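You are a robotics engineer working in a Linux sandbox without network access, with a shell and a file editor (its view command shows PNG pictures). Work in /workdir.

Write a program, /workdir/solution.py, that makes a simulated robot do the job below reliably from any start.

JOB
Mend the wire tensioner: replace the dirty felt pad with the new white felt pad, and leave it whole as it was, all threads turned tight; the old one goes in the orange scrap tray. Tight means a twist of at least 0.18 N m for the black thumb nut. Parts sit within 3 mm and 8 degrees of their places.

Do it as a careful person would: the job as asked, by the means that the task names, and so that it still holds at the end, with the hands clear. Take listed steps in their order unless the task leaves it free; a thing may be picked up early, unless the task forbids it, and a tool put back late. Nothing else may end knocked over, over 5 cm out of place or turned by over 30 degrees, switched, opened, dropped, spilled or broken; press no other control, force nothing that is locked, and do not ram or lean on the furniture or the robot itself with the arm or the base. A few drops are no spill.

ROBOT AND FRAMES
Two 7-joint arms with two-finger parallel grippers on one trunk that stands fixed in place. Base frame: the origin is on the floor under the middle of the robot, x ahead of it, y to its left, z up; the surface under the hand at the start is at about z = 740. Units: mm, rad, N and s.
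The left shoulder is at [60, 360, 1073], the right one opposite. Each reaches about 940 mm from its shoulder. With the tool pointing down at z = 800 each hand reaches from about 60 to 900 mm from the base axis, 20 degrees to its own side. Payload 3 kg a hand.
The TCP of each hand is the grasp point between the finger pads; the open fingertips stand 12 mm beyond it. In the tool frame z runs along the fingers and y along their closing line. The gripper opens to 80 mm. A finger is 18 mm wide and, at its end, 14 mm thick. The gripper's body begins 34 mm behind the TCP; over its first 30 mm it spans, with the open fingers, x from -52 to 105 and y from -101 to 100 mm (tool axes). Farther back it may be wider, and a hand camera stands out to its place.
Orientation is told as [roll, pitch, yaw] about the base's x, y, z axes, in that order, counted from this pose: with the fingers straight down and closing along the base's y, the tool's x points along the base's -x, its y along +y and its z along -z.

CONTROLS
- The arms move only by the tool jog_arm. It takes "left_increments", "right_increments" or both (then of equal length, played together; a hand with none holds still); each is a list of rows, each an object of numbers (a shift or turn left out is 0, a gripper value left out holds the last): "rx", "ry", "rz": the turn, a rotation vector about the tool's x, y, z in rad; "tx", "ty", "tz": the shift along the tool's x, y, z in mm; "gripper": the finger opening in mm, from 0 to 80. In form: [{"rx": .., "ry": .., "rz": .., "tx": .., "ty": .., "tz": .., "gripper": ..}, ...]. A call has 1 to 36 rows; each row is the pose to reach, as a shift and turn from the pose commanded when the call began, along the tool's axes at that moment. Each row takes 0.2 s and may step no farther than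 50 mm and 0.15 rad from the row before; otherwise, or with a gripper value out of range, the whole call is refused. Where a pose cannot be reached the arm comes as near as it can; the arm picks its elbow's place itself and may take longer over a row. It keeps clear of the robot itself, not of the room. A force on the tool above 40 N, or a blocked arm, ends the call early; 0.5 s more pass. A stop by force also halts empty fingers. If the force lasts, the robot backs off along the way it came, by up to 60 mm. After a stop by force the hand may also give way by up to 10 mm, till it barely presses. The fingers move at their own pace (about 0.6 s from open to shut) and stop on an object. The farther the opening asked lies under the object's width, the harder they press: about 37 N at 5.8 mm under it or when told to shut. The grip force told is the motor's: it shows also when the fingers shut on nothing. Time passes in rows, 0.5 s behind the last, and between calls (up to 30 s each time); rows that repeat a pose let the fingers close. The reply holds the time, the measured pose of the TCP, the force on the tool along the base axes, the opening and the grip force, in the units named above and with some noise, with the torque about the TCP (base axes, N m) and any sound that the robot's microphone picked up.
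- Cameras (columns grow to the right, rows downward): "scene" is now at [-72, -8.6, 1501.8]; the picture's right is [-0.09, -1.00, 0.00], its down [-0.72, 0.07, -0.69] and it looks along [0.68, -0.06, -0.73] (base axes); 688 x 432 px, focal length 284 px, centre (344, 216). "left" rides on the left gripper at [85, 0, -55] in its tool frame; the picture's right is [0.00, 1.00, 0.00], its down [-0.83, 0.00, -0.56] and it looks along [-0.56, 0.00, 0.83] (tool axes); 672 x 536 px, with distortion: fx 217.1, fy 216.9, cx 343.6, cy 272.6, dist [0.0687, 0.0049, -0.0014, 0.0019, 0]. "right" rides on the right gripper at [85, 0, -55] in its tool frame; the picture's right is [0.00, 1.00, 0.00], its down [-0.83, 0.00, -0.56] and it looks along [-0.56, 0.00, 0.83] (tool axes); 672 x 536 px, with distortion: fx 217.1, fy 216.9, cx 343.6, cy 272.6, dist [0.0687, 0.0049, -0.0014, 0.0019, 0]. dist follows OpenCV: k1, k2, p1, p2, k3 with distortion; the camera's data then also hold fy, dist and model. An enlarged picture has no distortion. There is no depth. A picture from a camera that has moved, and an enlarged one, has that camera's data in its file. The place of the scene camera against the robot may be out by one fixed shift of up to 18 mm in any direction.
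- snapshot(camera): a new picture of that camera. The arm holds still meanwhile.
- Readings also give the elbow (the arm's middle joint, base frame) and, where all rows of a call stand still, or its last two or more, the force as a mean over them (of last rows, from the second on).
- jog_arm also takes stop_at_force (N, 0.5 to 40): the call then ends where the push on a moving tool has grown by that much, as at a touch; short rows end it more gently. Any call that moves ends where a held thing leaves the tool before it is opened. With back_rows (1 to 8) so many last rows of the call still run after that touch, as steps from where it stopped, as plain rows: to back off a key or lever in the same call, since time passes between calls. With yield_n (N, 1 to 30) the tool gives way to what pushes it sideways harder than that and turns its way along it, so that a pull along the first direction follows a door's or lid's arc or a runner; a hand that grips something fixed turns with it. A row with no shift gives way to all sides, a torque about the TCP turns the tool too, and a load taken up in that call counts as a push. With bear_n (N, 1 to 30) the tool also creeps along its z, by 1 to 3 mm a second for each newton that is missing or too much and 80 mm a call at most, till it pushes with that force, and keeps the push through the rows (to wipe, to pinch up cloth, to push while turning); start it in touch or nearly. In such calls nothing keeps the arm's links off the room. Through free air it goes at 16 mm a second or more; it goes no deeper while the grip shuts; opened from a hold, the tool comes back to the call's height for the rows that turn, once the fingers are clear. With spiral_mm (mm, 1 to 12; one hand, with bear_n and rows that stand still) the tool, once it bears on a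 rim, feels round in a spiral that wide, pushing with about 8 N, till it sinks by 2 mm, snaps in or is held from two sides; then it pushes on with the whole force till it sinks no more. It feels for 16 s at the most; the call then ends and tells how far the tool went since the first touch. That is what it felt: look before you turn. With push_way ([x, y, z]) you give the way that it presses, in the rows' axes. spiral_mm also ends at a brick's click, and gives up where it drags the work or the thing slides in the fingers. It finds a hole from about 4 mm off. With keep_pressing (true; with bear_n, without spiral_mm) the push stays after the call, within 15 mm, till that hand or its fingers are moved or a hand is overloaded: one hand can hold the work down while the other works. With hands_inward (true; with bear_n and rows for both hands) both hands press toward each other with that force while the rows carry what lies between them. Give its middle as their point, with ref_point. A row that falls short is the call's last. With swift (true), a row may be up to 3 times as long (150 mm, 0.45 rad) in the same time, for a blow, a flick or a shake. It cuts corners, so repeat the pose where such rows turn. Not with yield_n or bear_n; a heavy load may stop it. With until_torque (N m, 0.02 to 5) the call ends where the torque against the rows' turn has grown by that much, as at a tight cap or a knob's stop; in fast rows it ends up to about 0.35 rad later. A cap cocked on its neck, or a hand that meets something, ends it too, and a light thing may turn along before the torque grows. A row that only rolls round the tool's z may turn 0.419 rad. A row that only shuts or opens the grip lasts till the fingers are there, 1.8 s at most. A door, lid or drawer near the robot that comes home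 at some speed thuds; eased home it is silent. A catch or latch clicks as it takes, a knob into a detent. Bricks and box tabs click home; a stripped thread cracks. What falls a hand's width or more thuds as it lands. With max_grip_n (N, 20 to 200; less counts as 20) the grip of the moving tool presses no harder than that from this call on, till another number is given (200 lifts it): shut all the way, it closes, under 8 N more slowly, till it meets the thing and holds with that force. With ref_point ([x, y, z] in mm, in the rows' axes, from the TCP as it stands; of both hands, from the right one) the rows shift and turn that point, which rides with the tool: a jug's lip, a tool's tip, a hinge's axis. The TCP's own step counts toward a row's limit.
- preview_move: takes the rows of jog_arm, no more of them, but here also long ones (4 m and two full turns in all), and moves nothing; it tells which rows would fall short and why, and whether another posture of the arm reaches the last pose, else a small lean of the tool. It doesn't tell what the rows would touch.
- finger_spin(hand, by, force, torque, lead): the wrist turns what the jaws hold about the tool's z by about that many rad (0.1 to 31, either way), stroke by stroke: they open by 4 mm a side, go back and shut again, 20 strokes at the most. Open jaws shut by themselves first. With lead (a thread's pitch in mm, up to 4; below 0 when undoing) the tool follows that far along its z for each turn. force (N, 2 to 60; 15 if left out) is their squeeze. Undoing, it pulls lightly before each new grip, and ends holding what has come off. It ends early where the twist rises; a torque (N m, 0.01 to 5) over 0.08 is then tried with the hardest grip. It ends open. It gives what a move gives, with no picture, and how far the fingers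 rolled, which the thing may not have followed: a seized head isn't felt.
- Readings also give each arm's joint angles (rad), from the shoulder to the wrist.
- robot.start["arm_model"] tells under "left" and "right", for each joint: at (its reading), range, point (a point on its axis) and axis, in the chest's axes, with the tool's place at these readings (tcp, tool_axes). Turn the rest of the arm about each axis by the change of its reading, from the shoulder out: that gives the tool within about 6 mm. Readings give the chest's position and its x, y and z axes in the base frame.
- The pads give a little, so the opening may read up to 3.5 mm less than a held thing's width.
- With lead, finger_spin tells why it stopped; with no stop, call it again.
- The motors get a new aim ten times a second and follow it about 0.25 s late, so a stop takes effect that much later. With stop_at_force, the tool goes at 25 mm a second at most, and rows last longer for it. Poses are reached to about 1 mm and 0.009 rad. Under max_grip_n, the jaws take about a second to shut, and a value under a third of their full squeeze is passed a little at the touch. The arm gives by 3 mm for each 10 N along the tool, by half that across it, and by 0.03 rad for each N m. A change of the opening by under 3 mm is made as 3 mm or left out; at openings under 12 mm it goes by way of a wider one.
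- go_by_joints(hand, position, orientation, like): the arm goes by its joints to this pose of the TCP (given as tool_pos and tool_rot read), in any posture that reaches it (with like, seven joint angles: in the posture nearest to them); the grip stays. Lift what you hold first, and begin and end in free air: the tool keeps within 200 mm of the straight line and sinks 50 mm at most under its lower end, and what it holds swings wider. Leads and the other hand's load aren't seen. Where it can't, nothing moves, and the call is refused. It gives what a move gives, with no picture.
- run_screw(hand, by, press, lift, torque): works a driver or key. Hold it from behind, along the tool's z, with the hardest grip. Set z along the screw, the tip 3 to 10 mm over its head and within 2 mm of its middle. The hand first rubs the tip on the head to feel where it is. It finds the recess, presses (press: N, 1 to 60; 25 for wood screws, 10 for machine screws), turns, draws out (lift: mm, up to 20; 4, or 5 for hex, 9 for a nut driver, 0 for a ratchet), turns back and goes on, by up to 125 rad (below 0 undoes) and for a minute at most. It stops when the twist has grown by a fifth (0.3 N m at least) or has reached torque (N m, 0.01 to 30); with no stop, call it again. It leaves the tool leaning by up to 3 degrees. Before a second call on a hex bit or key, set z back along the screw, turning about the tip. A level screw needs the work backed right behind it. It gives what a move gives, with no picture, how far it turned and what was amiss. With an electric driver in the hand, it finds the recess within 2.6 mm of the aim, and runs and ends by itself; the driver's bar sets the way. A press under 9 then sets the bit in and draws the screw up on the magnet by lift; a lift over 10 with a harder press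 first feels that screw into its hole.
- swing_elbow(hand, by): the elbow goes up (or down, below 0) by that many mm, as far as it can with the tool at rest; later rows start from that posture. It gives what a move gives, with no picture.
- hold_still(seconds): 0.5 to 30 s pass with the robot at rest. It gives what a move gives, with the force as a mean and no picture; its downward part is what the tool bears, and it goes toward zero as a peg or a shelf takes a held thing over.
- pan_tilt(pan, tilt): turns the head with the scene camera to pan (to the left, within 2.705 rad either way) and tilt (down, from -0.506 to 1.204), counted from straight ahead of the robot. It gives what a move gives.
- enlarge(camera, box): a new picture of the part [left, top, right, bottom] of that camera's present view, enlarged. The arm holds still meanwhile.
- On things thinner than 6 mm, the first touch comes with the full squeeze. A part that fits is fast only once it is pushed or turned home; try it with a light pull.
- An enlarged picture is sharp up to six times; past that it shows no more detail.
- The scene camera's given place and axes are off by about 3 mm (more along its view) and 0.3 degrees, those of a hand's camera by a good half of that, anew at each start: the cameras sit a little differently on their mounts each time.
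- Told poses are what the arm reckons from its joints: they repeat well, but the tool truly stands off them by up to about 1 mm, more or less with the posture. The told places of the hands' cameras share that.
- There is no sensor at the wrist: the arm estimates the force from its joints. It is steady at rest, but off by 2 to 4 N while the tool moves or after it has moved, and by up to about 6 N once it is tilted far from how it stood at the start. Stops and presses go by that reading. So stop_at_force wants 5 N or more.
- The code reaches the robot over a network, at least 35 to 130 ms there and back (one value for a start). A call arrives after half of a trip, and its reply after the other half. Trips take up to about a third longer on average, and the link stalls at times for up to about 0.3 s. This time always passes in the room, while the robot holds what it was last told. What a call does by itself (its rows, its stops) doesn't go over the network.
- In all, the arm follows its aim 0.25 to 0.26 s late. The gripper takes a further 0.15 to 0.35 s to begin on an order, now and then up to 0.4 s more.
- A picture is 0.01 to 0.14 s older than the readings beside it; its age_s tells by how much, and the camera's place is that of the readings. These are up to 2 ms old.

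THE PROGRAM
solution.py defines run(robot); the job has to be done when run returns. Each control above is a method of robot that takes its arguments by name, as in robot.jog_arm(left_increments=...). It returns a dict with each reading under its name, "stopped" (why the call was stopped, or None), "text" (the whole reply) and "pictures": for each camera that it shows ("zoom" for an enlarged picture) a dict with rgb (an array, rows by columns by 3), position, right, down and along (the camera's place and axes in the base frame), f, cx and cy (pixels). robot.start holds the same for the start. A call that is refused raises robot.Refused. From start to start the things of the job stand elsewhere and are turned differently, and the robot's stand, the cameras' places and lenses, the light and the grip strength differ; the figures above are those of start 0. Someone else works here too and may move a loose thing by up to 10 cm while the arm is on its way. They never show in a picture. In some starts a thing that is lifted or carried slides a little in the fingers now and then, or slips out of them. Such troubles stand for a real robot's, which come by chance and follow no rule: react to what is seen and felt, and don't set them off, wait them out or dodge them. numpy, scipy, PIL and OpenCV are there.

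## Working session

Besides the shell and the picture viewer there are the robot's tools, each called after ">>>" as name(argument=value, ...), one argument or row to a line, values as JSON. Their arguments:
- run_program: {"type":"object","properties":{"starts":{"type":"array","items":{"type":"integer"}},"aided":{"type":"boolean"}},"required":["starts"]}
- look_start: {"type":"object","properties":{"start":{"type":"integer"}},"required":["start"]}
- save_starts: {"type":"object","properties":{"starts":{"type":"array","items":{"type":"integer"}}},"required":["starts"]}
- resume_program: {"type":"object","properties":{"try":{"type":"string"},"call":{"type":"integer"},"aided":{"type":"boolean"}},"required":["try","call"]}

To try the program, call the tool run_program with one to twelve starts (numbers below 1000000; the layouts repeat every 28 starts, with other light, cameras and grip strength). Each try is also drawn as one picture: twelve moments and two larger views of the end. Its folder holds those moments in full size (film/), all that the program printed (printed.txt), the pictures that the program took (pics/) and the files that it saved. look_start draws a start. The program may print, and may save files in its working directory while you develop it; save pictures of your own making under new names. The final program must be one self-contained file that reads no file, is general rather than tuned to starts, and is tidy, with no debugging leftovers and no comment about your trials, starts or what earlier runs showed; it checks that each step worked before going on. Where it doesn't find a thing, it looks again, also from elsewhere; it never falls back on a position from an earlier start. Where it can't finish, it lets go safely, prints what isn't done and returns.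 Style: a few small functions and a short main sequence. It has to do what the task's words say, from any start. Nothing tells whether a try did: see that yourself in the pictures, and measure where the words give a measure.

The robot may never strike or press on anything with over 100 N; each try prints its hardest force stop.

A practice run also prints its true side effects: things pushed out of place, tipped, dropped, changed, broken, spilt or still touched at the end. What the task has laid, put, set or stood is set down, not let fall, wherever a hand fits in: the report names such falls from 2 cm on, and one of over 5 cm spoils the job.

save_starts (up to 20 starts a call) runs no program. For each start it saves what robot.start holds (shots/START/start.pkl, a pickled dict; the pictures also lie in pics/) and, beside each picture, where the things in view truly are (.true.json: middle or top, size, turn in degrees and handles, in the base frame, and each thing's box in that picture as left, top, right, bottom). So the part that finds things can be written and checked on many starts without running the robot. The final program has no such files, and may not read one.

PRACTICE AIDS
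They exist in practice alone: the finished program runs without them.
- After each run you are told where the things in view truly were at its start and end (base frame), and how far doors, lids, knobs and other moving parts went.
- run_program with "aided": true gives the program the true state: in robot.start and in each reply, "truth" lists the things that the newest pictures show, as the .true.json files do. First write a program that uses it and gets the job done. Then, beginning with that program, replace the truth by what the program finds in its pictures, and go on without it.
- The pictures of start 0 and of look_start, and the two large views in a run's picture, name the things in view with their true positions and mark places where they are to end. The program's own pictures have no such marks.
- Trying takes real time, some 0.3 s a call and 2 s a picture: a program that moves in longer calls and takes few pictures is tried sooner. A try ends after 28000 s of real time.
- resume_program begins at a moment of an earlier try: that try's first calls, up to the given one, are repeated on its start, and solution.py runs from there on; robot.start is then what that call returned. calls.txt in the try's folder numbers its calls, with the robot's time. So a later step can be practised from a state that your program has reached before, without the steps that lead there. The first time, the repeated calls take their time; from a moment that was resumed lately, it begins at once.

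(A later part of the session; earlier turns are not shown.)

View /workdir/pics/m.png

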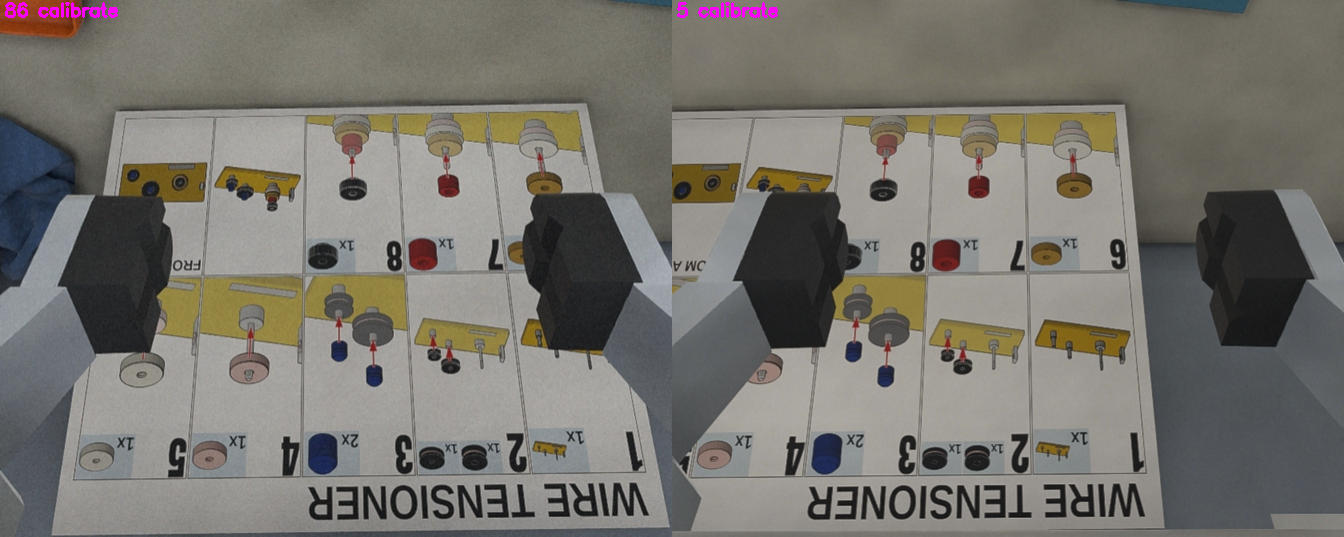

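```bash
cd /workdir; ls; wc -l core.py dev.py; sed -n 1,420p core.py
```

```text
base.py
cols.py
core.py
core_v1.py
dev.py
exp1.py
exp10.py
exp11.py
exp12.py
exp13.py
exp14.py
exp15.py
exp2.py
exp3.py
exp4.py
exp5.py
exp6.py
exp7.py
exp8.py
exp9.py
mont.py
pics
runs
shares.py
shots
show.py
solution.py
start0
stat1.py
stat2.py
summ.py
t.py
t1.py
t2.py
t3.py
t4.py
t5.py
t6.py
t7.py
t8.py
t9.py
vis.py
 1045 core.py
   81 dev.py
 1126 total
"""Mend the wire tensioner: strip its post, scrap the dirty felt pad, fit the new one and rebuild the stack.

Lengths are in mm and angles in rad; places are in the robot's base frame.
"""
from collections import namedtuple

import cv2
import numpy as np
from scipy.spatial.transform import Rotation

# ---------------------------------------------------------------- the things of the job

# A round part: `hub` is the height of a narrow collar under its rim, `seat` its level over the bench when fitted.
Part = namedtuple("Part", "name radius height hub chamfer seat colour soft")
WEAR_DISC = Part("pink wear disc", 17, 8.0, 0, 0.6, 26.0, "pink", False)
OLD_PAD = Part("dirty felt pad", 19, 8.7, 0, 0.6, 34.0, "dirty", True)
NEW_PAD = Part("white felt pad", 19, 8.7, 0, 0.6, 34.0, "white", True)
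BRASS_DISC = Part("brass pressure disc", 17, 9.0, 0, 0.6, 42.7, "brass", False)
BUSH = Part("red spring bush", 10, 14.0, 0, 0.6, 51.7, "red", False)
NUT = Part("black thumb nut", 13, 14.0, 4, 0.8, 65.7, "black", False)
POST = Part("post", 3, 49.0, 0, 1.3, 26.0, None, False)
POST_TIP = POST.seat + POST.height
LEAD = 1.0
TIGHT = 0.18

BENCH = 740.0
PLATE_SIZE, PLATE_HEIGHT = (200, 90), 14
TRAY_SIZE, TRAY_HEIGHT, TRAY_FLOOR = (130, 110), 22, 4
BOARD_SIZE, BOARD_HEIGHT = (140, 140), 6
# Along and across the plate from the post: its middle, and (x, y, radius, height) of what stands on it.
PLATE_MIDDLE = np.array([40.0, 0.0])
AXLE_CAPS = [(68, 16, 8, 55), (112, -18, 8, 55)]
FITTINGS = AXLE_CAPS + [(68, 16, 21, 40), (112, -18, 15, 40), (-52, 10, 9, 50)]

# Ranges of log(red / green), log(blue / green) and log(green), each against the bench's colour.
COLOURS = {
    "bench": ((-0.08, 0.08), (-0.10, 0.10), (-0.40, 0.30)),
    "yellow": ((0.04, 0.32), (-4.0, -0.40), (-0.9, 0.7)),
    "orange": ((0.48, 1.00), (-2.0, -0.35), (-1.4, 0.3)),
    "teal": ((-0.90, -0.30), (0.10, 0.36), (-1.0, 0.1)),
    "blue": ((-1.50, -0.10), (0.38, 2.0), (-2.0, 0.1)),
    "white": ((-0.09, 0.05), (-0.05, 0.18), (-0.15, 1.0)),
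    "dirty": ((-0.10, 0.12), (-0.15, 0.20), (-1.5, -0.40)),
    "black": ((-0.20, 0.12), (-0.12, 0.35), (-2.5, -0.55)),
    "brass": ((0.08, 0.60), (-2.5, -0.25), (-1.0, 0.9)),
    "red": ((0.40, 2.00), (-0.33, 0.35), (-2.2, -0.1)),
}

# ---------------------------------------------------------------- the hands

UP = np.array([0.0, 0.0, 1.0])
FINGERTIP = 12.0
PAD_GIVE = 0.9
CAMERA_MOUNT = np.array([85.0, 0.0, -55.0])
# Edges of a finger's black pad in the tool frame, with y counted from its gripping face.
PAD_EDGES = [((9, 2.5, 9.72), (9, 7, 9.72)), ((9, 9.1, 8), (9, 9.1, -4.5)),
             ((7.5, 7.73, -5.6), (-8, 7.73, -5.6)), ((-9, 1, -4.93), (-9, 6.5, -4.93))]
GRIP_HEIGHT = FINGERTIP + 2.0
CARRY_HEIGHT = BENCH + 110
# Where each hand waits, clear of the work; a left hand nearer to its shoulder would swing the elbow to the wall.
REST = {"left": (560, 380, BENCH + 260), "right": (480, -420, BENCH + 260)}
# Places to look from: ahead, towards the hand's own side, and over the bench.
VIEWPOINTS = [(490, 60, 360), (600, 60, 260), (420, 60, 260), (520, 260, 300), (520, -120, 300)]
REACH = 780.0
TRIES = 6

Pose = namedtuple("Pose", "foot axis")


class Trouble(Exception):
    """A step did not work out."""


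# ---------------------------------------------------------------- geometry

def flat(x, y, z=0.0):
    return np.array([x, y, z], float)


def turned(yaw, pitch=0.0):
    return Rotation.from_euler("yz", [pitch, yaw]).as_matrix()


def square_to(way):
    """Two unit vectors (rows) at right angles to a direction."""
    return np.linalg.svd(way[None])[2][1:]


def grid(axes, reaches, step=0.7):
    """Offsets that fill a box with the given axes (rows) and half sizes."""
    ticks = [step * np.arange(-round(reach / step), round(reach / step) + 1) for reach in reaches]
    return np.stack(np.meshgrid(*ticks), -1).reshape(-1, len(reaches)) @ axes


def rim(middle, radius, axis=UP):
    """Points on a circle."""
    angle = np.linspace(0, 2 * np.pi, 16, endpoint=False)
    return middle + radius * np.c_[np.cos(angle), np.sin(angle)] @ square_to(axis)


def patch(middle, heading, size, height):
    """Points that cover the top of a flat rectangular thing."""
    x, y = np.meshgrid(*(np.linspace(-side / 2, side / 2, int(side / 8) + 2) for side in size))
    return middle + np.c_[x.ravel(), y.ravel(), np.full(x.size, height)] @ turned(heading).T


def seat_of(part, post):
    return Pose(post + UP * part.seat, UP)


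def middle_of(part, pose):
    return pose.foot + pose.axis * (part.hub + part.height) / 2


def pose_at(part, middle, axis=UP):
    return Pose(middle - axis * (part.hub + part.height) / 2, axis)


def upright(pose, degrees=6):
    return pose.axis[2] > np.cos(np.radians(degrees))


# ---------------------------------------------------------------- pictures

def sample(image, pixels):
    """Bilinear lookup at a two-dimensional array of pixel positions."""
    return cv2.remap(image, pixels.astype(np.float32), None, cv2.INTER_LINEAR, borderMode=cv2.BORDER_REPLICATE)


class View:
    """A hand camera's picture, with the camera's place and the solids of the hand that block its sight."""

    def __init__(self, picture, origin, solids, bench_colour=None):
        self.rgb = np.asarray(picture["rgb"], np.float32)
        self.origin, self.solids = origin, solids
        self.axes = np.array([picture["right"], picture["down"], picture["along"]], float)
        self.focal = np.array([picture["f"], picture.get("fy", picture["f"])])
        self.centre = np.array([picture["cx"], picture["cy"]]) - 0.5
        self.dist = picture.get("dist")
        self.soft = cv2.GaussianBlur(np.sqrt(self.rgb), (0, 0), 1.0)
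        self.bench_colour = bench_colour
        if bench_colour is None:
            self.bench_colour = np.median(self.rgb[:len(self.rgb) // 2].reshape(-1, 3), 0)

    def project(self, points):
        seen = (np.asarray(points, float) - self.origin) @ self.axes.T
        xy = np.clip(seen[..., :2] / np.maximum(seen[..., 2:], 1e-3), -5, 5)
        if self.dist is not None:
            k1, k2, p1, p2, k3 = self.dist
            x, y = np.moveaxis(xy, -1, 0)
            r2 = x * x + y * y
            gain = 1 + r2 * (k1 + r2 * (k2 + r2 * k3))
            xy = np.stack([x * gain + 2 * p1 * x * y + p2 * (r2 + 2 * x * x),
                           y * gain + p1 * (r2 + 2 * y * y) + 2 * p2 * x * y], -1)
        return xy * self.focal + self.centre

    def scale(self, points):
        """Pixels per mm at these points."""
        return self.focal[0] / np.median((points - self.origin) @ self.axes[2])

    def shows(self, pixels, margin=4):
        return np.all((pixels >= margin) & (pixels < np.array(self.rgb.shape[1::-1]) - margin), -1)

    def normals(self, points, tangents):
        """Unit vectors across the pictured edges."""
        along = self.project(points + 0.1 * tangents) - self.project(points)
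        return along[:, ::-1] * [1, -1] / np.maximum(np.linalg.norm(along, axis=1, keepdims=True), 1e-9)

    def has_colour(self, points, colour, shade=0.0):
        """Which of a two-dimensional array of points are pictured in that colour, or darker by up to the shade."""
        pixels = self.project(points)
        red, green, blue = np.moveaxis(np.log((sample(self.rgb, pixels) + 4) / (self.bench_colour + 4)), -1, 0)
        inside = self.shows(pixels, 1)
        for value, (low, high), slack in zip((red - green, blue - green, green), COLOURS[colour], (0, 0, shade)):
            inside &= (value > low - slack) & (value < high)
        return inside


# ---------------------------------------------------------------- finding things by colour, seen from above

CELL = 2.0
MAP = np.moveaxis(np.mgrid[240:960:CELL, -560:560:CELL, 0:1], 0, -1)[:, :, 0]
HAND_ROW = 325


def colour_map(view, colour, height):
    """Where on a level over the bench a wide picture shows that colour, clear of the hand itself."""
    points = MAP + UP * (BENCH + height)
    return view.has_colour(points, colour) & (view.project(points)[..., 1] < HAND_ROW)


def find_rectangle(view, colour, size, height):
    """The middle and the direction of the long side of a coloured rectangle, or None."""
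    mask = cv2.morphologyEx(colour_map(view, colour, height).astype(np.uint8), cv2.MORPH_OPEN, np.ones((3, 3)))
    best, least = None, 16.0
    for contour in cv2.findContours(mask, cv2.RETR_EXTERNAL, cv2.CHAIN_APPROX_NONE)[0]:
        points = MAP[contour[:, 0, 1], contour[:, 0, 0], :2].astype(np.float32)
        middle, sides, degrees = cv2.minAreaRect(points)
        misfit = np.abs(np.sort(sides)[::-1] - size).max()
        if misfit < least and cv2.contourArea(points) > 0.55 * np.prod(size):
            best, least = (flat(*middle, BENCH), np.radians(degrees + 90 * (sides[0] < sides[1]))), misfit
    return best


def find_post(view):
    """The foot of the post at bench level and the plate's direction from there to the pulleys, or None."""
    plate = find_rectangle(view, "yellow", PLATE_SIZE, PLATE_HEIGHT - 4)
    if plate is None:
        return None
    around = grid(np.eye(3), (6, 6, 0), 2.0)
    options = []
    for heading in (plate[1], plate[1] + np.pi):
        post = plate[0] - turned(heading) @ flat(*PLATE_MIDDLE)
        caps = post + np.array([(x, y, top - 4) for x, y, _, top in AXLE_CAPS]) @ turned(heading).T
        options.append((view.has_colour(caps[:, None] + around, "blue").mean(), heading, post))
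    share, heading, post = max(options, key=lambda option: option[0])
    return (post, heading) if share > 0.15 else None


def blobs_like(view, part, most=4):
    """Places where a wide picture shows a patch of the part's colour and size that stands out, the best first."""
    height = 4 + part.height / 2
    tint = sample(view.soft, view.project(MAP + UP * (BENCH + height)))
    core = (2 * round(0.6 * part.radius / CELL) + 1,) * 2
    around = np.round(rim(0, part.radius + 7)[:, :2] / CELL).astype(int)
    contrasts = [np.linalg.norm(cv2.blur(tint, core) - np.roll(tint, shift, (0, 1)), axis=-1) for shift in around]
    fill = cv2.blur(colour_map(view, part.colour, height).astype(np.float32), core)
    score = cv2.GaussianBlur(fill ** 2 * np.minimum(np.sort(contrasts, 0)[2], 2.0), (0, 0), 2)
    places = []
    while len(places) < most and score.max() > 0.2:
        place = MAP[np.unravel_index(score.argmax(), score.shape)]
        places.append(place + UP * (BENCH + height))
        score[np.linalg.norm(MAP - place, axis=-1) < 2 * part.radius] = 0
    return places


def bare_spots(view):
    """Places with bare bench all round them."""
    bare = cv2.medianBlur(colour_map(view, "bench", 0).astype(np.uint8), 5)
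    roomy = cv2.distanceTransform(bare, cv2.DIST_L2, 5) * CELL > 55
    return MAP[roomy & (MAP[..., 0] > 360) & (MAP[..., 0] < 680)][::7] + UP * BENCH


# ---------------------------------------------------------------- measuring things by their edges

SIDEWAYS = grid(np.eye(3), (10, 10, 0))


def cylinder(part, pose, extra_height=0.0):
    """A test for points inside a part."""
    def inside(points):
        rise = (points - pose.foot) @ pose.axis
        spread = ((points - pose.foot) ** 2).sum(-1) - rise ** 2
        return (rise > part.hub + 0.3) & (rise < part.height + extra_height + 0.4) & (spread < (part.radius + 0.4) ** 2)
    return inside


def unblocked(points, eye, solids):
    """Which points can be seen from the eye past the solids."""
    way = (eye - points) / np.linalg.norm(eye - points, axis=1, keepdims=True)
    probes = points[:, None] + way[:, None] * np.arange(0.5, 90, 1.0)[:, None]
    free = np.ones(len(points), bool)
    for inside in solids:
        free &= ~inside(probes).any(1)
    return free


def outline(part, pose, view, solids=(), squash=np.eye(3)):
    """The visible points of a part's silhouette, and the silhouette's direction at each."""
    axis, base, height = pose.axis, pose.axis * part.hub, part.height - part.hub
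    eye = np.linalg.solve(squash, view.origin - pose.foot) - base
    front = eye - axis * (eye @ axis)
    distance = np.linalg.norm(front)
    front, above = front / distance, eye @ axis - height / 2
    side = np.cross(axis, front)
    angle = np.linspace(0, 2 * np.pi, int(4 * part.radius) + 8, endpoint=False) + 0.01
    outward = np.outer(np.cos(angle), front) + np.outer(np.sin(angle), side)
    facing = distance * np.cos(angle) - part.radius
    on_face = np.abs(facing) > abs(above)
    rise = part.chamfer * ~on_face
    points = [outward * (part.radius - part.chamfer * on_face)[:, None]
              + np.outer(np.where(facing * above < 0, height - rise, rise), axis)]
    tangents = [np.cross(axis, outward)]
    if distance > part.radius:
        levels = np.arange(part.chamfer + 0.5, height - part.chamfer, 1.5)
        along = part.radius / distance
        for sign in (-1, 1):
            points.append(part.radius * (along * front + sign * np.sqrt(1 - along ** 2) * side) + np.outer(levels, axis))
            tangents.append(np.tile(axis, (len(levels), 1)))
    points, tangents = pose.foot + (base + np.vstack(points)) @ squash, np.vstack(tangents) @ squash
    seen = view.shows(view.project(points)) & unblocked(points, view.origin, [*solids, *view.solids])
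    return points[seen], tangents[seen]


def edge_offsets(view, points, tangents, reach):
    """How far the nearest strong edge lies from each model point, across the edge and in mm, and its contrast."""
    scale, normals = view.scale(points), view.normals(points, tangents)
    steps = np.arange(-np.ceil(reach * scale) - 2, np.ceil(reach * scale) + 3)
    lines = view.project(points)[:, None] + normals[:, None] * steps[:, None]
    profile = sum(sample(view.soft, lines + k * normals[:, None, ::-1] * [1, -1]) for k in (-3, -1.5, 0, 1.5, 3)) / 5
    slope = np.linalg.norm(profile[:, 2:] - profile[:, :-2], axis=-1)
    before, at, after, steps = slope[:, :-2], slope[:, 1:-1], slope[:, 2:], steps[2:-2]
    merit = ((at >= before) & (at > after)) * np.sqrt(at) * np.exp(-0.7 * (steps / (reach * scale)) ** 2)
    best = np.arange(len(points)), merit.argmax(1)
    finer = 0.5 * (before - after)[best] / np.minimum((before - 2 * at + after)[best], -1e-6)
    return (steps[best[1]] + np.clip(finer, -1, 1)) / scale, at[best] * (merit[best] > 0)


def best_offset(view, points, tangents, offsets, slack=0.6):
    """The offset that lays the model's edges on the most contrast, and that contrast."""
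    if len(points) < 8:
        return np.zeros(3), 0.0
    across = view.normals(points, tangents) * max(slack * view.scale(points), 1.5)
    pixels = view.project(points + offsets[:, None])
    contrast = np.linalg.norm(sample(view.soft, pixels + across) - sample(view.soft, pixels - across), axis=-1)
    score = np.sqrt(np.minimum(contrast, 3)).mean(1)
    return offsets[score.argmax()], score.max()


def fit_edges(views, edges, guess, spread, tilt=1e-4, offsets=None):
    """Move a pose till edges(pose, view) lie on the edges in the views.

    `spread` (mm) and `tilt` (rad) say how sure the guess is; `offsets` are tried first, in the last view.
    Returns the pose and the share of the outline that was found."""
    pose, share = guess, 0.0
    if offsets is not None:
        pose = Pose(guess.foot + best_offset(views[-1], *edges(guess, views[-1]), offsets)[0], guess.axis)
    sureness = np.r_[np.broadcast_to(spread, 3), [tilt] * 3] ** -2.0
    for reach in (2.0, 1.5, 1.0, 0.7, 0.5, 0.5):
        slopes, misses, contrasts = [], [], []
        for view in views:
            points, tangents = edges(pose, view)
            if len(points) < 8:
                return pose, 0.0
            motions = np.array([np.broadcast_to(way, points.shape) for way in np.eye(3)]
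                               + [np.cross(way, points - pose.foot) for way in np.eye(3)])
            moved = (view.project(points + 0.001 * motions) - view.project(points)) / 0.001
            slopes.append((moved * view.normals(points, tangents)).sum(-1).T / view.scale(points))
            miss, contrast = edge_offsets(view, points, tangents, reach)
            misses.append(miss)
            contrasts.append(contrast)
        slopes, misses, contrasts = np.vstack(slopes), np.concatenate(misses), np.concatenate(contrasts)
        to_guess, step = np.r_[guess.foot - pose.foot, np.cross(pose.axis, guess.axis)], np.zeros(6)
        for _ in range(8):
            weight = 4 * np.clip(contrasts / 0.8, 0, 1) ** 2 / (1 + ((misses - slopes @ step) / (0.25 * reach)) ** 2) ** 2
            step = np.linalg.solve(slopes.T @ (slopes * weight[:, None]) + np.diag(sureness),
                                   slopes.T @ (weight * misses) + sureness * to_guess)
        pose = Pose(pose.foot + step[:3], Rotation.from_rotvec(step[3:]).apply(pose.axis))
        share = np.mean((np.abs(misses - slopes @ step) < 0.3) & (contrasts > 0.25))
    return pose, share


def colour_share(view, part, pose):
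    """How much of the part's upper face is pictured in its colour."""
    top = pose.foot + pose.axis * part.height
    face = np.array([rim(top, part.radius * share, pose.axis) for share in (0.6, 0.7, 0.8)])
    return view.has_colour(face, part.colour, shade=0.5).mean()


def measure_part(view, part, guess, spread, tilt=1e-4, offsets=None, least=0.55, **shape):
    """The part's pose near the guess, or None if the view shows less than the least share of its outline there."""
    pose, share = fit_edges([view], lambda at, _: outline(part, at, view, **shape), guess, spread, tilt, offsets)
    return pose if share > least and colour_share(view, part, pose) > 0.3 else None


def search_part(views, part, place):
    """The pose of a part that lies in any way on the first of two views' line of sight to a place, or None."""
    sight = (place - views[0].origin) / np.linalg.norm(place - views[0].origin)
    searches = grid(square_to(sight), (14, 14), 1.4), np.outer(np.arange(-60, 15, 1.5), sight)
    axes = [turned(2.4 * k, np.arccos(1 - k / 80)) @ UP for k in range(80)]
    guesses = []
    for axis in axes:
        middle, merit = place, 0.0
        for view, offsets in zip(views, searches):
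            offset, contrast = best_offset(view, *outline(part, pose_at(part, middle, axis), view), offsets, 1.2)
            middle, merit = middle + offset, merit + contrast
        guesses.append((merit, pose_at(part, middle, axis)))
    guesses = [guesses[0], *sorted(guesses, key=lambda guess: -guess[0])[:5]]
    fits = [fit_edges(views, lambda at, view: outline(part, at, view), guess, 5.0, 0.3) for _, guess in guesses]
    pose, share = max(fits, key=lambda fit: fit[1] + 0.05 * upright(fit[0]))
    if share < 0.55 or max(colour_share(view, part, pose) for view in views) < 0.3:
        return None
    # The outline doesn't tell the two ends apart: the hub is where it is seen to stand out, else underneath.
    ends = [pose_at(part, middle_of(part, pose), sign * pose.axis) for sign in (1, -1)]
    hubs = [np.array([rim(end.foot + end.axis, part.radius / 3, end.axis)]) for end in ends]
    seen = [sum(view.has_colour(hub, part.colour).mean() for view in views) if part.hub else 0 for hub in hubs]
    return ends[np.argmax([share + end.axis[2] for share, end in zip(seen, ends)])]


def measure_post(view, stack, guess, spread, cover=None):
    """The foot of the post that carries the stack, perhaps under one more part, or None."""
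    def edges_of(parts):
        def edges(pose, _):
            solids = {part: cylinder(part, seat_of(part, pose.foot)) for part in [POST, *stack]}
            if cover:
                solids[cover] = cylinder(cover, seat_of(cover, pose.foot), 9.0 * (cover is NUT))
            lines = [outline(part, seat_of(part, pose.foot), view, [solids[other] for other in solids if other is not part])
                     for part in parts]
            return tuple(np.vstack(column) for column in zip(*lines))
        return edges

    pose, share = fit_edges([view], edges_of([POST, *stack]), Pose(guess, UP), (8, 8, spread), offsets=SIDEWAYS)
    if share < 0.5:
        return None
    # The discs have play on the post, so its own outline has the last word.
    return fit_edges([view], edges_of([POST]), pose, (0.5, 0.5, 0.01))[0].foot


# ---------------------------------------------------------------- moving a hand

def pointing_down(yaw, pitch=0.0):
    """The tool's axes (columns) with the fingers down; a pitch about their closing line lifts the camera."""
    return turned(yaw, pitch) @ np.diag([-1.0, 1.0, -1.0])


def finger_reach(opening, depth):
    """How far out a finger reaches along its closing line, at a depth along the tool's z."""
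    return opening / 2 + 14 + np.clip(-depth - 3, 0, 40)
```

```bash
cd /workdir; sed -n 420,800p core.py
```

```text
def opening_for(part):
    return 2 * part.radius + 16


def clearance(points, tcp, axes, opening):
    """How near the fingers and the gripper's body come, sideways, to any of the points that they could touch."""
    x, y, depth = ((points - tcp) @ axes).T
    fingers = np.maximum(np.abs(x) - 10, np.abs(y) - finger_reach(opening, depth))[depth < FINGERTIP + 0.5]
    body = np.maximum(np.maximum(-52 - x, x - 105), np.abs(y) - 101)[depth < -30]
    return min(fingers.min(initial=np.inf), body.min(initial=np.inf))


class Hand:
    """One arm with its gripper and camera."""

    def __init__(self, robot, side):
        self.robot, self.side = robot, side
        self.outward = 1 if side == "left" else -1
        self.arm = robot.start["arm_model"][side]
        self.mount, self.bench_colour = CAMERA_MOUNT, None
        self.yaws = -self.outward * np.radians(np.arange(-45, 136, 7.5))
        self.held = self.grasp = self.lost = None
        self.pitch = 0.0
        self.note(robot.start)
        self.aim, self.aim_axes = self.pos, self.axes
        self.wide, self.wide_axes = self.view(robot.start["pictures"][side]), self.axes

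    def note(self, reply):
        self.pos = np.array(reply[self.side + "_tool_pos"], float)
        self.axes = Rotation.from_euler("xyz", reply[self.side + "_tool_rot"]).as_matrix() @ pointing_down(0)
        self.gap = reply[self.side + "_finger_gap"]
        self.joints = np.array(reply[self.side + "_joint angles"])
        return reply

    @property
    def yaw(self):
        """The hand's turn about the vertical, counted the way that its wrist is wound."""
        reach = self.pos - self.arm["point"][0]
        rough = np.arctan2(reach[1], reach[0]) + self.joints[6] * np.sign(self.arm["axis"][6][2])
        exact = np.arctan2(-self.axes[0, 1], self.axes[1, 1])
        return rough + (exact - rough + np.pi) % (2 * np.pi) - np.pi

    def beyond_reach(self, point):
        """The level shift by which a wrist over that point lies too far from the shoulder."""
        way = (point - self.arm["point"][0]) * [1, 1, 0]
        return way * max(1 - REACH / np.linalg.norm(way), 0)

    def rebase(self, reply):
        """Take the measured pose for the commanded one."""
        self.note(reply)
        self.aim, self.aim_axes = self.pos, self.axes
        return reply["stopped"]

    def jog(self, rows, **options):
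        return self.robot.jog_arm(**{self.side + "_increments": rows}, **options)

    def move(self, target, axes=None, step=35.0, **options):
        """Go straight to a pose; returns why the move was stopped, or None."""
        axes = self.aim_axes if axes is None else axes
        shift = self.aim_axes.T @ (target - self.aim)
        turn = Rotation.from_matrix(self.aim_axes.T @ axes).as_rotvec()
        count = int(np.ceil(max(np.linalg.norm(shift) / step, np.linalg.norm(turn) / 0.13, 1)))
        if count > 35:
            halfway = self.aim_axes @ Rotation.from_rotvec(turn / 2).as_matrix()
            return (self.move((self.aim + target) / 2, halfway, step, **options)
                    or self.move(target, axes, step, **options))
        rows = [dict(zip(("tx", "ty", "tz", "rx", "ry", "rz"), (np.r_[shift, turn] * k / count).tolist()))
                for k in [*range(1, count + 1), count]]
        reply = self.note(self.jog(rows, **options))
        if reply["stopped"] or np.linalg.norm(self.pos - target) > 2:
            self.rebase(reply)
        else:
            self.aim = (target + self.pos) / 2
            self.aim_axes = Rotation.from_matrix([axes, self.axes]).mean().as_matrix()
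        self.check_hold()
        return reply["stopped"]

    def go(self, target, yaw=None, step=35.0):
        """A move through free air that has to arrive."""
        yaw = self.yaw if yaw is None else yaw
        if abs(yaw - self.yaw) > 2.5:
            self.go(self.aim, (yaw + self.yaw) / 2)
        for _ in range(2):
            stopped = self.move(target, pointing_down(yaw, self.pitch), step)
            if np.linalg.norm(self.pos - target) < 2:
                return
            if stopped:
                break
        raise Trouble(f"the {self.side} hand did not reach {np.round(target)}: {stopped}")

    def align(self, target, tolerance):
        """Go to a place and trim the hand till it stands closely over it."""
        yaw = self.yaw
        for _ in range(4):
            self.go(target, yaw)
            if np.linalg.norm((self.pos - target)[:2]) < tolerance:
                break

    def rise(self, height=CARRY_HEIGHT):
        if self.pos[2] < height - 2:
            self.go(flat(*self.aim[:2], height), step=15.0)

    def travel(self, target, yaw=0.0, pitch=0.0):
        """Go over the things on the bench to a place; below the carrying height, go down to it by feel."""
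        self.rise()
        self.pitch = pitch
        self.go(flat(*target[:2], max(target[2], CARRY_HEIGHT)), yaw)
        if target[2] < CARRY_HEIGHT and not self.lower(target[2], 5.0):
            raise Trouble(f"something is in the way of the {self.side} hand")

    def lower(self, height, step, force=7.0):
        """Go straight down till something is felt; returns whether the hand got to that height."""
        target = flat(*self.aim[:2], height)
        for _ in range(3):
            before = self.pos[2]
            if not self.move(target, pointing_down(self.yaw, self.pitch), step, stop_at_force=force):
                return True
            if before - self.pos[2] < 1.0:
                break
            step = min(step, 1.0)
        return False

    def untwist(self):
        """Take the twist out of the upper arm, which long turning of the wrist leaves there; needs free air."""
        twist = self.joints[2]
        if abs(twist) > 0.2 and not self.held:
            like = self.joints + [twist, 0, -twist, 0, -self.joints[4], 0, 0]
            self.rebase(self.robot.go_by_joints(hand=self.side, position=self.pos.tolist(), orientation=[0, 0, 0],
                                                like=like.tolist()))

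    def open(self, gap):
        self.held = self.grasp = None
        if abs(self.gap - gap) > 3:
            self.note(self.jog([{"gripper": float(gap)}]))

    def grip(self, part):
        reply = self.note(self.jog([{"gripper": 0.0}], max_grip_n=20 if part.soft else 35))
        if reply["stopped"]:
            self.rebase(reply)
        self.held = part
        self.check_hold()

    def carry(self, pose):
        """Remember the held part's pose, in the tool frame."""
        self.grasp = Pose((pose.foot - self.pos) @ self.axes, pose.axis @ self.axes)

    def carried(self):
        return Pose(self.pos + self.axes @ self.grasp.foot, self.axes @ self.grasp.axis)

    def check_hold(self):
        part = self.held
        if part and not -(12 if part.soft else 4) < self.gap - 2 * part.radius < 2:
            self.lost = part if self.grasp else None
            self.held = self.grasp = None
            raise Trouble(f"the {part.name} is not in the {self.side} hand")

    def spin(self, angle, **options):
        """Turn the nut along its thread; returns why the turning stopped, or an empty text."""
        return self.rebase(self.robot.finger_spin(hand=self.side, by=angle, lead=float(np.sign(angle) * LEAD),
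                                                  **options)) or ""

    def view(self, picture):
        pos, axes, gap = self.pos, self.axes, self.gap

        def fingers(points):
            x, y, depth = np.moveaxis((points - pos) @ axes, -1, 0)
            return ((np.abs(x) < 10) & (depth < FINGERTIP) & (np.abs(y) < finger_reach(gap, depth))
                    & (np.abs(y) > gap / 2 - 0.5 + np.maximum(-depth - 10, 0) / 2))
        return View(picture, pos + axes @ self.mount, [fingers], self.bench_colour)

    def look(self):
        """A wide picture."""
        return self.view(self.robot.snapshot(camera=self.side)["pictures"][self.side])

    def zoom(self, point, half_size):
        """An enlarged picture of what lies within half_size of a point."""
        spot = self.wide.origin + self.wide_axes @ ((point - self.pos) @ self.axes - self.mount)
        half = max(half_size * self.wide.scale(spot[None]), 40) * np.array([1.25, 1.0])
        size = np.array(self.wide.rgb.shape[1::-1])
        middle = np.clip(self.wide.project(spot), half, size - half)
        reply = self.robot.enlarge(camera=self.side, box=np.r_[middle - half, middle + half].astype(int).tolist())
        return self.view(reply["pictures"]["zoom"])

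    def examine(self, part, place, viewpoint):
        """Picture a place from either side of a viewpoint; the part's pose if it lies there, else None."""
        views = []
        for aside in (flat(30, 30 * self.outward), flat(-30, -30 * self.outward)):
            self.travel(viewpoint + aside - self.beyond_reach(viewpoint + aside))
            views.append(self.zoom(place, part.radius + 30))
        return search_part(views, part, place)

    def calibrate(self):
        """Find where the camera sits on the hand, from how it sees the finger pads."""
        self.open(60)
        view = self.zoom(self.pos, 42)
        ends = np.array([(np.array(edge) + [0, self.gap / 2, 0]) * [1, sign, 1]
                         for sign in (-1, 1) for edge in PAD_EDGES]) @ self.axes.T
        points = np.linspace(ends[:, 0], ends[:, 1], 12).reshape(-1, 3)
        tangents = np.tile(ends[:, 1] - ends[:, 0], (12, 1))
        offsets = grid(view.axes * [[1], [1], [2]], (8, 8, 4))
        pose, share = fit_edges([view], lambda at, _: (at.foot + points, tangents), Pose(self.pos, UP), 10,
                                offsets=offsets)
        if share < 0.7:
            raise Trouble(f"the {self.side} camera does not show the fingers clearly")
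        self.mount = self.mount - (pose.foot - self.pos) @ self.axes

    def measure_grasp(self):
        """Measure how the held part sits in the fingers; a soft one is squeezed to the width of their gap."""
        part, before, closing = self.held, self.carried(), self.axes[:, 1]
        view = self.zoom(middle_of(part, before), part.radius + 10)
        squeeze = part.soft * (1 - (self.gap + PAD_GIVE) / (2 * part.radius))
        squash = np.eye(3) + squeeze * (np.outer(before.axis, before.axis) / 4 - np.outer(closing, closing))
        offsets = grid(self.axes.T, (9, 0, 9))
        pose = measure_part(view, part, before, 0.4, 0.03, squash=squash)
        if pose is None or np.linalg.norm(pose.foot - before.foot) > 0.8:
            pose = measure_part(view, part, before, 5.0, 0.3, offsets, squash=squash)
        if pose is None:
            raise Trouble(f"the {part.name} sits badly in the fingers")
        self.carry(pose)


# ---------------------------------------------------------------- what is where on the bench

class Bench:
    """What is known of the things on the bench, and the looks that keep it true."""

    def __init__(self):
        self.post = self.heading = self.tray = self.board = None
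        self.stack = [WEAR_DISC, OLD_PAD, BRASS_DISC, BUSH, NUT]
        self.places, self.spots, self.post_level = {}, [], {}

    def survey(self, hand, near=None):
        """Yield wide pictures of the bench from one viewpoint after another, beginning over a given place."""
        viewpoints = [flat(x, y * hand.outward, BENCH + z) for x, y, z in VIEWPOINTS]
        if near is not None:
            viewpoints.insert(0, flat(np.clip(near[0] - 60, 440, 640), np.clip(near[1], -320, 320), BENCH + 200))
        for viewpoint in viewpoints:
            hand.travel(viewpoint - hand.beyond_reach(viewpoint))
            hand.untwist()
            view = hand.look()
            if hand.bench_colour is None:
                hand.bench_colour = view.bench_colour
            self.tray = find_rectangle(view, "orange", TRAY_SIZE, TRAY_HEIGHT - 4) or self.tray
            self.board = find_rectangle(view, "teal", BOARD_SIZE, BOARD_HEIGHT) or self.board
            self.spots = bare_spots(view)
            yield view

    def at_post(self, pose):
        return np.linalg.norm((pose.foot - self.post)[:2]) < 8

    def in_tray(self, pose):
        inside = self.tray and np.abs((pose.foot - self.tray[0]) @ turned(self.tray[1]))
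        return self.tray and np.all(inside < [TRAY_SIZE[0] / 2 - 20, TRAY_SIZE[1] / 2 - 20, TRAY_HEIGHT - 4])

    def obstacles(self, spare=None):
        """Points on top of all that stands on the bench, but for the spared part or post."""
        axes = turned(self.heading)
        points = [patch(self.post + axes @ flat(*PLATE_MIDDLE), self.heading, PLATE_SIZE, PLATE_HEIGHT)]
        points += [rim(self.post + axes @ flat(x, y, height), radius) for x, y, radius, height in FITTINGS]
        if spare is not POST:
            points += [rim(self.post + UP * (part.seat + part.height), part.radius) for part in [POST, *self.stack]]
        points += [rim(pose.foot + pose.axis * part.height, part.radius, pose.axis)
                   for part, pose in self.places.items() if part is not spare and not self.at_post(pose)]
        if self.board:
            points.append(patch(*self.board, BOARD_SIZE, BOARD_HEIGHT))
        if self.tray:
            top = patch(*self.tray, TRAY_SIZE, TRAY_HEIGHT)
            inside = np.abs((top - self.tray[0]) @ turned(self.tray[1]))[:, :2]
            points.append(top[(inside > np.array(TRAY_SIZE) / 2 - 1).any(1)])
        return np.vstack(points)

    def way_in(self, hand, foot, part, spare):
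        """The best turn of the hand for taking a standing part straight from above, and whether that can be done."""
        points, tcp = self.obstacles(spare), foot + UP * (GRIP_HEIGHT + 1)
        room = np.array([clearance(points, tcp, pointing_down(yaw), opening_for(part)) for yaw in hand.yaws])
        best = np.argmax(np.minimum(room, 10) - 0.5 * np.abs(hand.yaws))
        return hand.yaws[best], room[best] > 0 and np.linalg.norm(hand.beyond_reach(foot)) < 15

    def view_post(self, hand, cover):
        """Hover over the post and measure its place; returns the close view, or None if it isn't there."""
        yaw, _ = self.way_in(hand, self.post + UP * OLD_PAD.seat, OLD_PAD, POST)
        hand.travel(flat(*self.post[:2], CARRY_HEIGHT), yaw)
        view = hand.zoom(self.post + UP * 62, 42)
        if hand.held:
            hand.measure_grasp()
            view.solids.append(cylinder(hand.held, hand.carried()))
        level = self.post_level.get(hand)
        post = measure_post(view, [part for part in self.stack if part is not cover],
                            flat(*self.post[:2], level or BENCH), 0.15 if level else 3.0, cover)
        if post is None:
            return None
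        self.post = post
        self.post_level.setdefault(hand, post[2])
        return view

    def locate_post(self, hand, cover=None):
        """Measure the post where it was last seen, else look for it all over the bench."""
        view = self.view_post(hand, cover) if self.post is not None else None
        viewpoints = self.survey(hand)
        while view is None:
            wide = next(viewpoints, None)
            if wide is None:
                raise Trouble("the tensioner's post is not found")
            found = find_post(wide)
            if found:
                self.post, self.heading = found
                view = self.view_post(hand, cover)
        return view

    def locate_tray(self, hand):
        """Hover over the tray and return the middle of its floor."""
        viewpoints = self.survey(hand)
        while self.tray or next(viewpoints, None):
            if self.tray:
                hand.travel(self.tray[0] + flat(20, 0, 160))
                self.tray = find_rectangle(hand.look(), "orange", TRAY_SIZE, TRAY_HEIGHT - 4)
                if self.tray:
                    return self.tray[0] + UP * TRAY_FLOOR
        raise Trouble("the scrap tray is not found")

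    def find_on_post(self, hand, part):
        """The part's pose if it is the uppermost on the post, else None."""
        view = self.locate_post(hand, part)
        seat = seat_of(part, self.post)
        if part is NUT:
            pose = measure_part(view, part, seat, (1, 1, 8), offsets=np.outer(np.arange(-1, 11, 0.5), UP))
        else:
            pose = measure_part(view, part, seat, (1, 1, 0.3), solids=[cylinder(POST, seat_of(POST, self.post))])
        if pose and (np.linalg.norm((pose.foot - seat.foot)[:2]) > 2 or abs(pose.foot[2] - seat.foot[2]) > 11):
            pose = None
        self.stack = [other for other in self.stack if other is not part] + [part] * bool(pose)
        if pose:
            self.places.pop(part, None)
        return pose

    def find_at(self, hand, part, foot, least=0.9):
        """Hover over a place on the bench; the part's pose if it stands there, else None."""
        yaw, free = self.way_in(hand, foot, part, part)
        high = flat(*foot[:2], CARRY_HEIGHT) - hand.beyond_reach(foot)
        hand.travel(foot + UP * (GRIP_HEIGHT + 45) if free else high, yaw)
        view = hand.zoom(foot + UP * part.height / 2, part.radius + 16)
        pose = measure_part(view, part, Pose(foot, UP), (8, 8, 2), offsets=SIDEWAYS, least=least)
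        upside_down = pose and part.hub and pose.foot[2] < self.post_level[hand] - part.hub / 3
        return pose_at(part, middle_of(part, pose), -UP) if upside_down else pose

    def confirm(self, hand, part, rough):
        """Measure from close by a part that was seen from afar; its pose, or None."""
        pose = self.find_at(hand, part, rough.foot) if upright(rough) else None
        if pose is None:
            pose = hand.examine(part, middle_of(part, rough), flat(*rough.foot[:2], CARRY_HEIGHT))
            if pose and upright(pose):
                pose = self.find_at(hand, part, pose.foot, least=0.55)
        return pose

    def search(self, hand, part, near):
        """Look for a loose part, first near a place and then all over the bench; returns its pose."""
        for wide in self.survey(hand, near):
            viewpoint = hand.aim
            for place in blobs_like(wide, part):
                rough = hand.examine(part, place, viewpoint)
                pose = rough and self.confirm(hand, part, rough)
                if pose:
                    return pose
        raise Trouble(f"the {part.name} is not found")

    def find(self, hand, part):
        """Where the part is now; the hand is left hovering over it."""
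        last, pose = self.places.pop(part, None), None
        if last and not self.at_post(last):
            pose = self.find_at(hand, part, last.foot)
        if pose is None and (last or part in self.stack):
            pose = self.find_on_post(hand, part)
        if pose is None:
            pose = self.search(hand, part, last.foot if last else self.board and self.board[0])
        self.places[part] = pose
        return pose

    def free_spot(self, hand, part, pitch=0.0):
        """A bare place near the post with room for the hand; a hand that holds something goes by the last look."""
        viewpoints = self.survey(hand)
```

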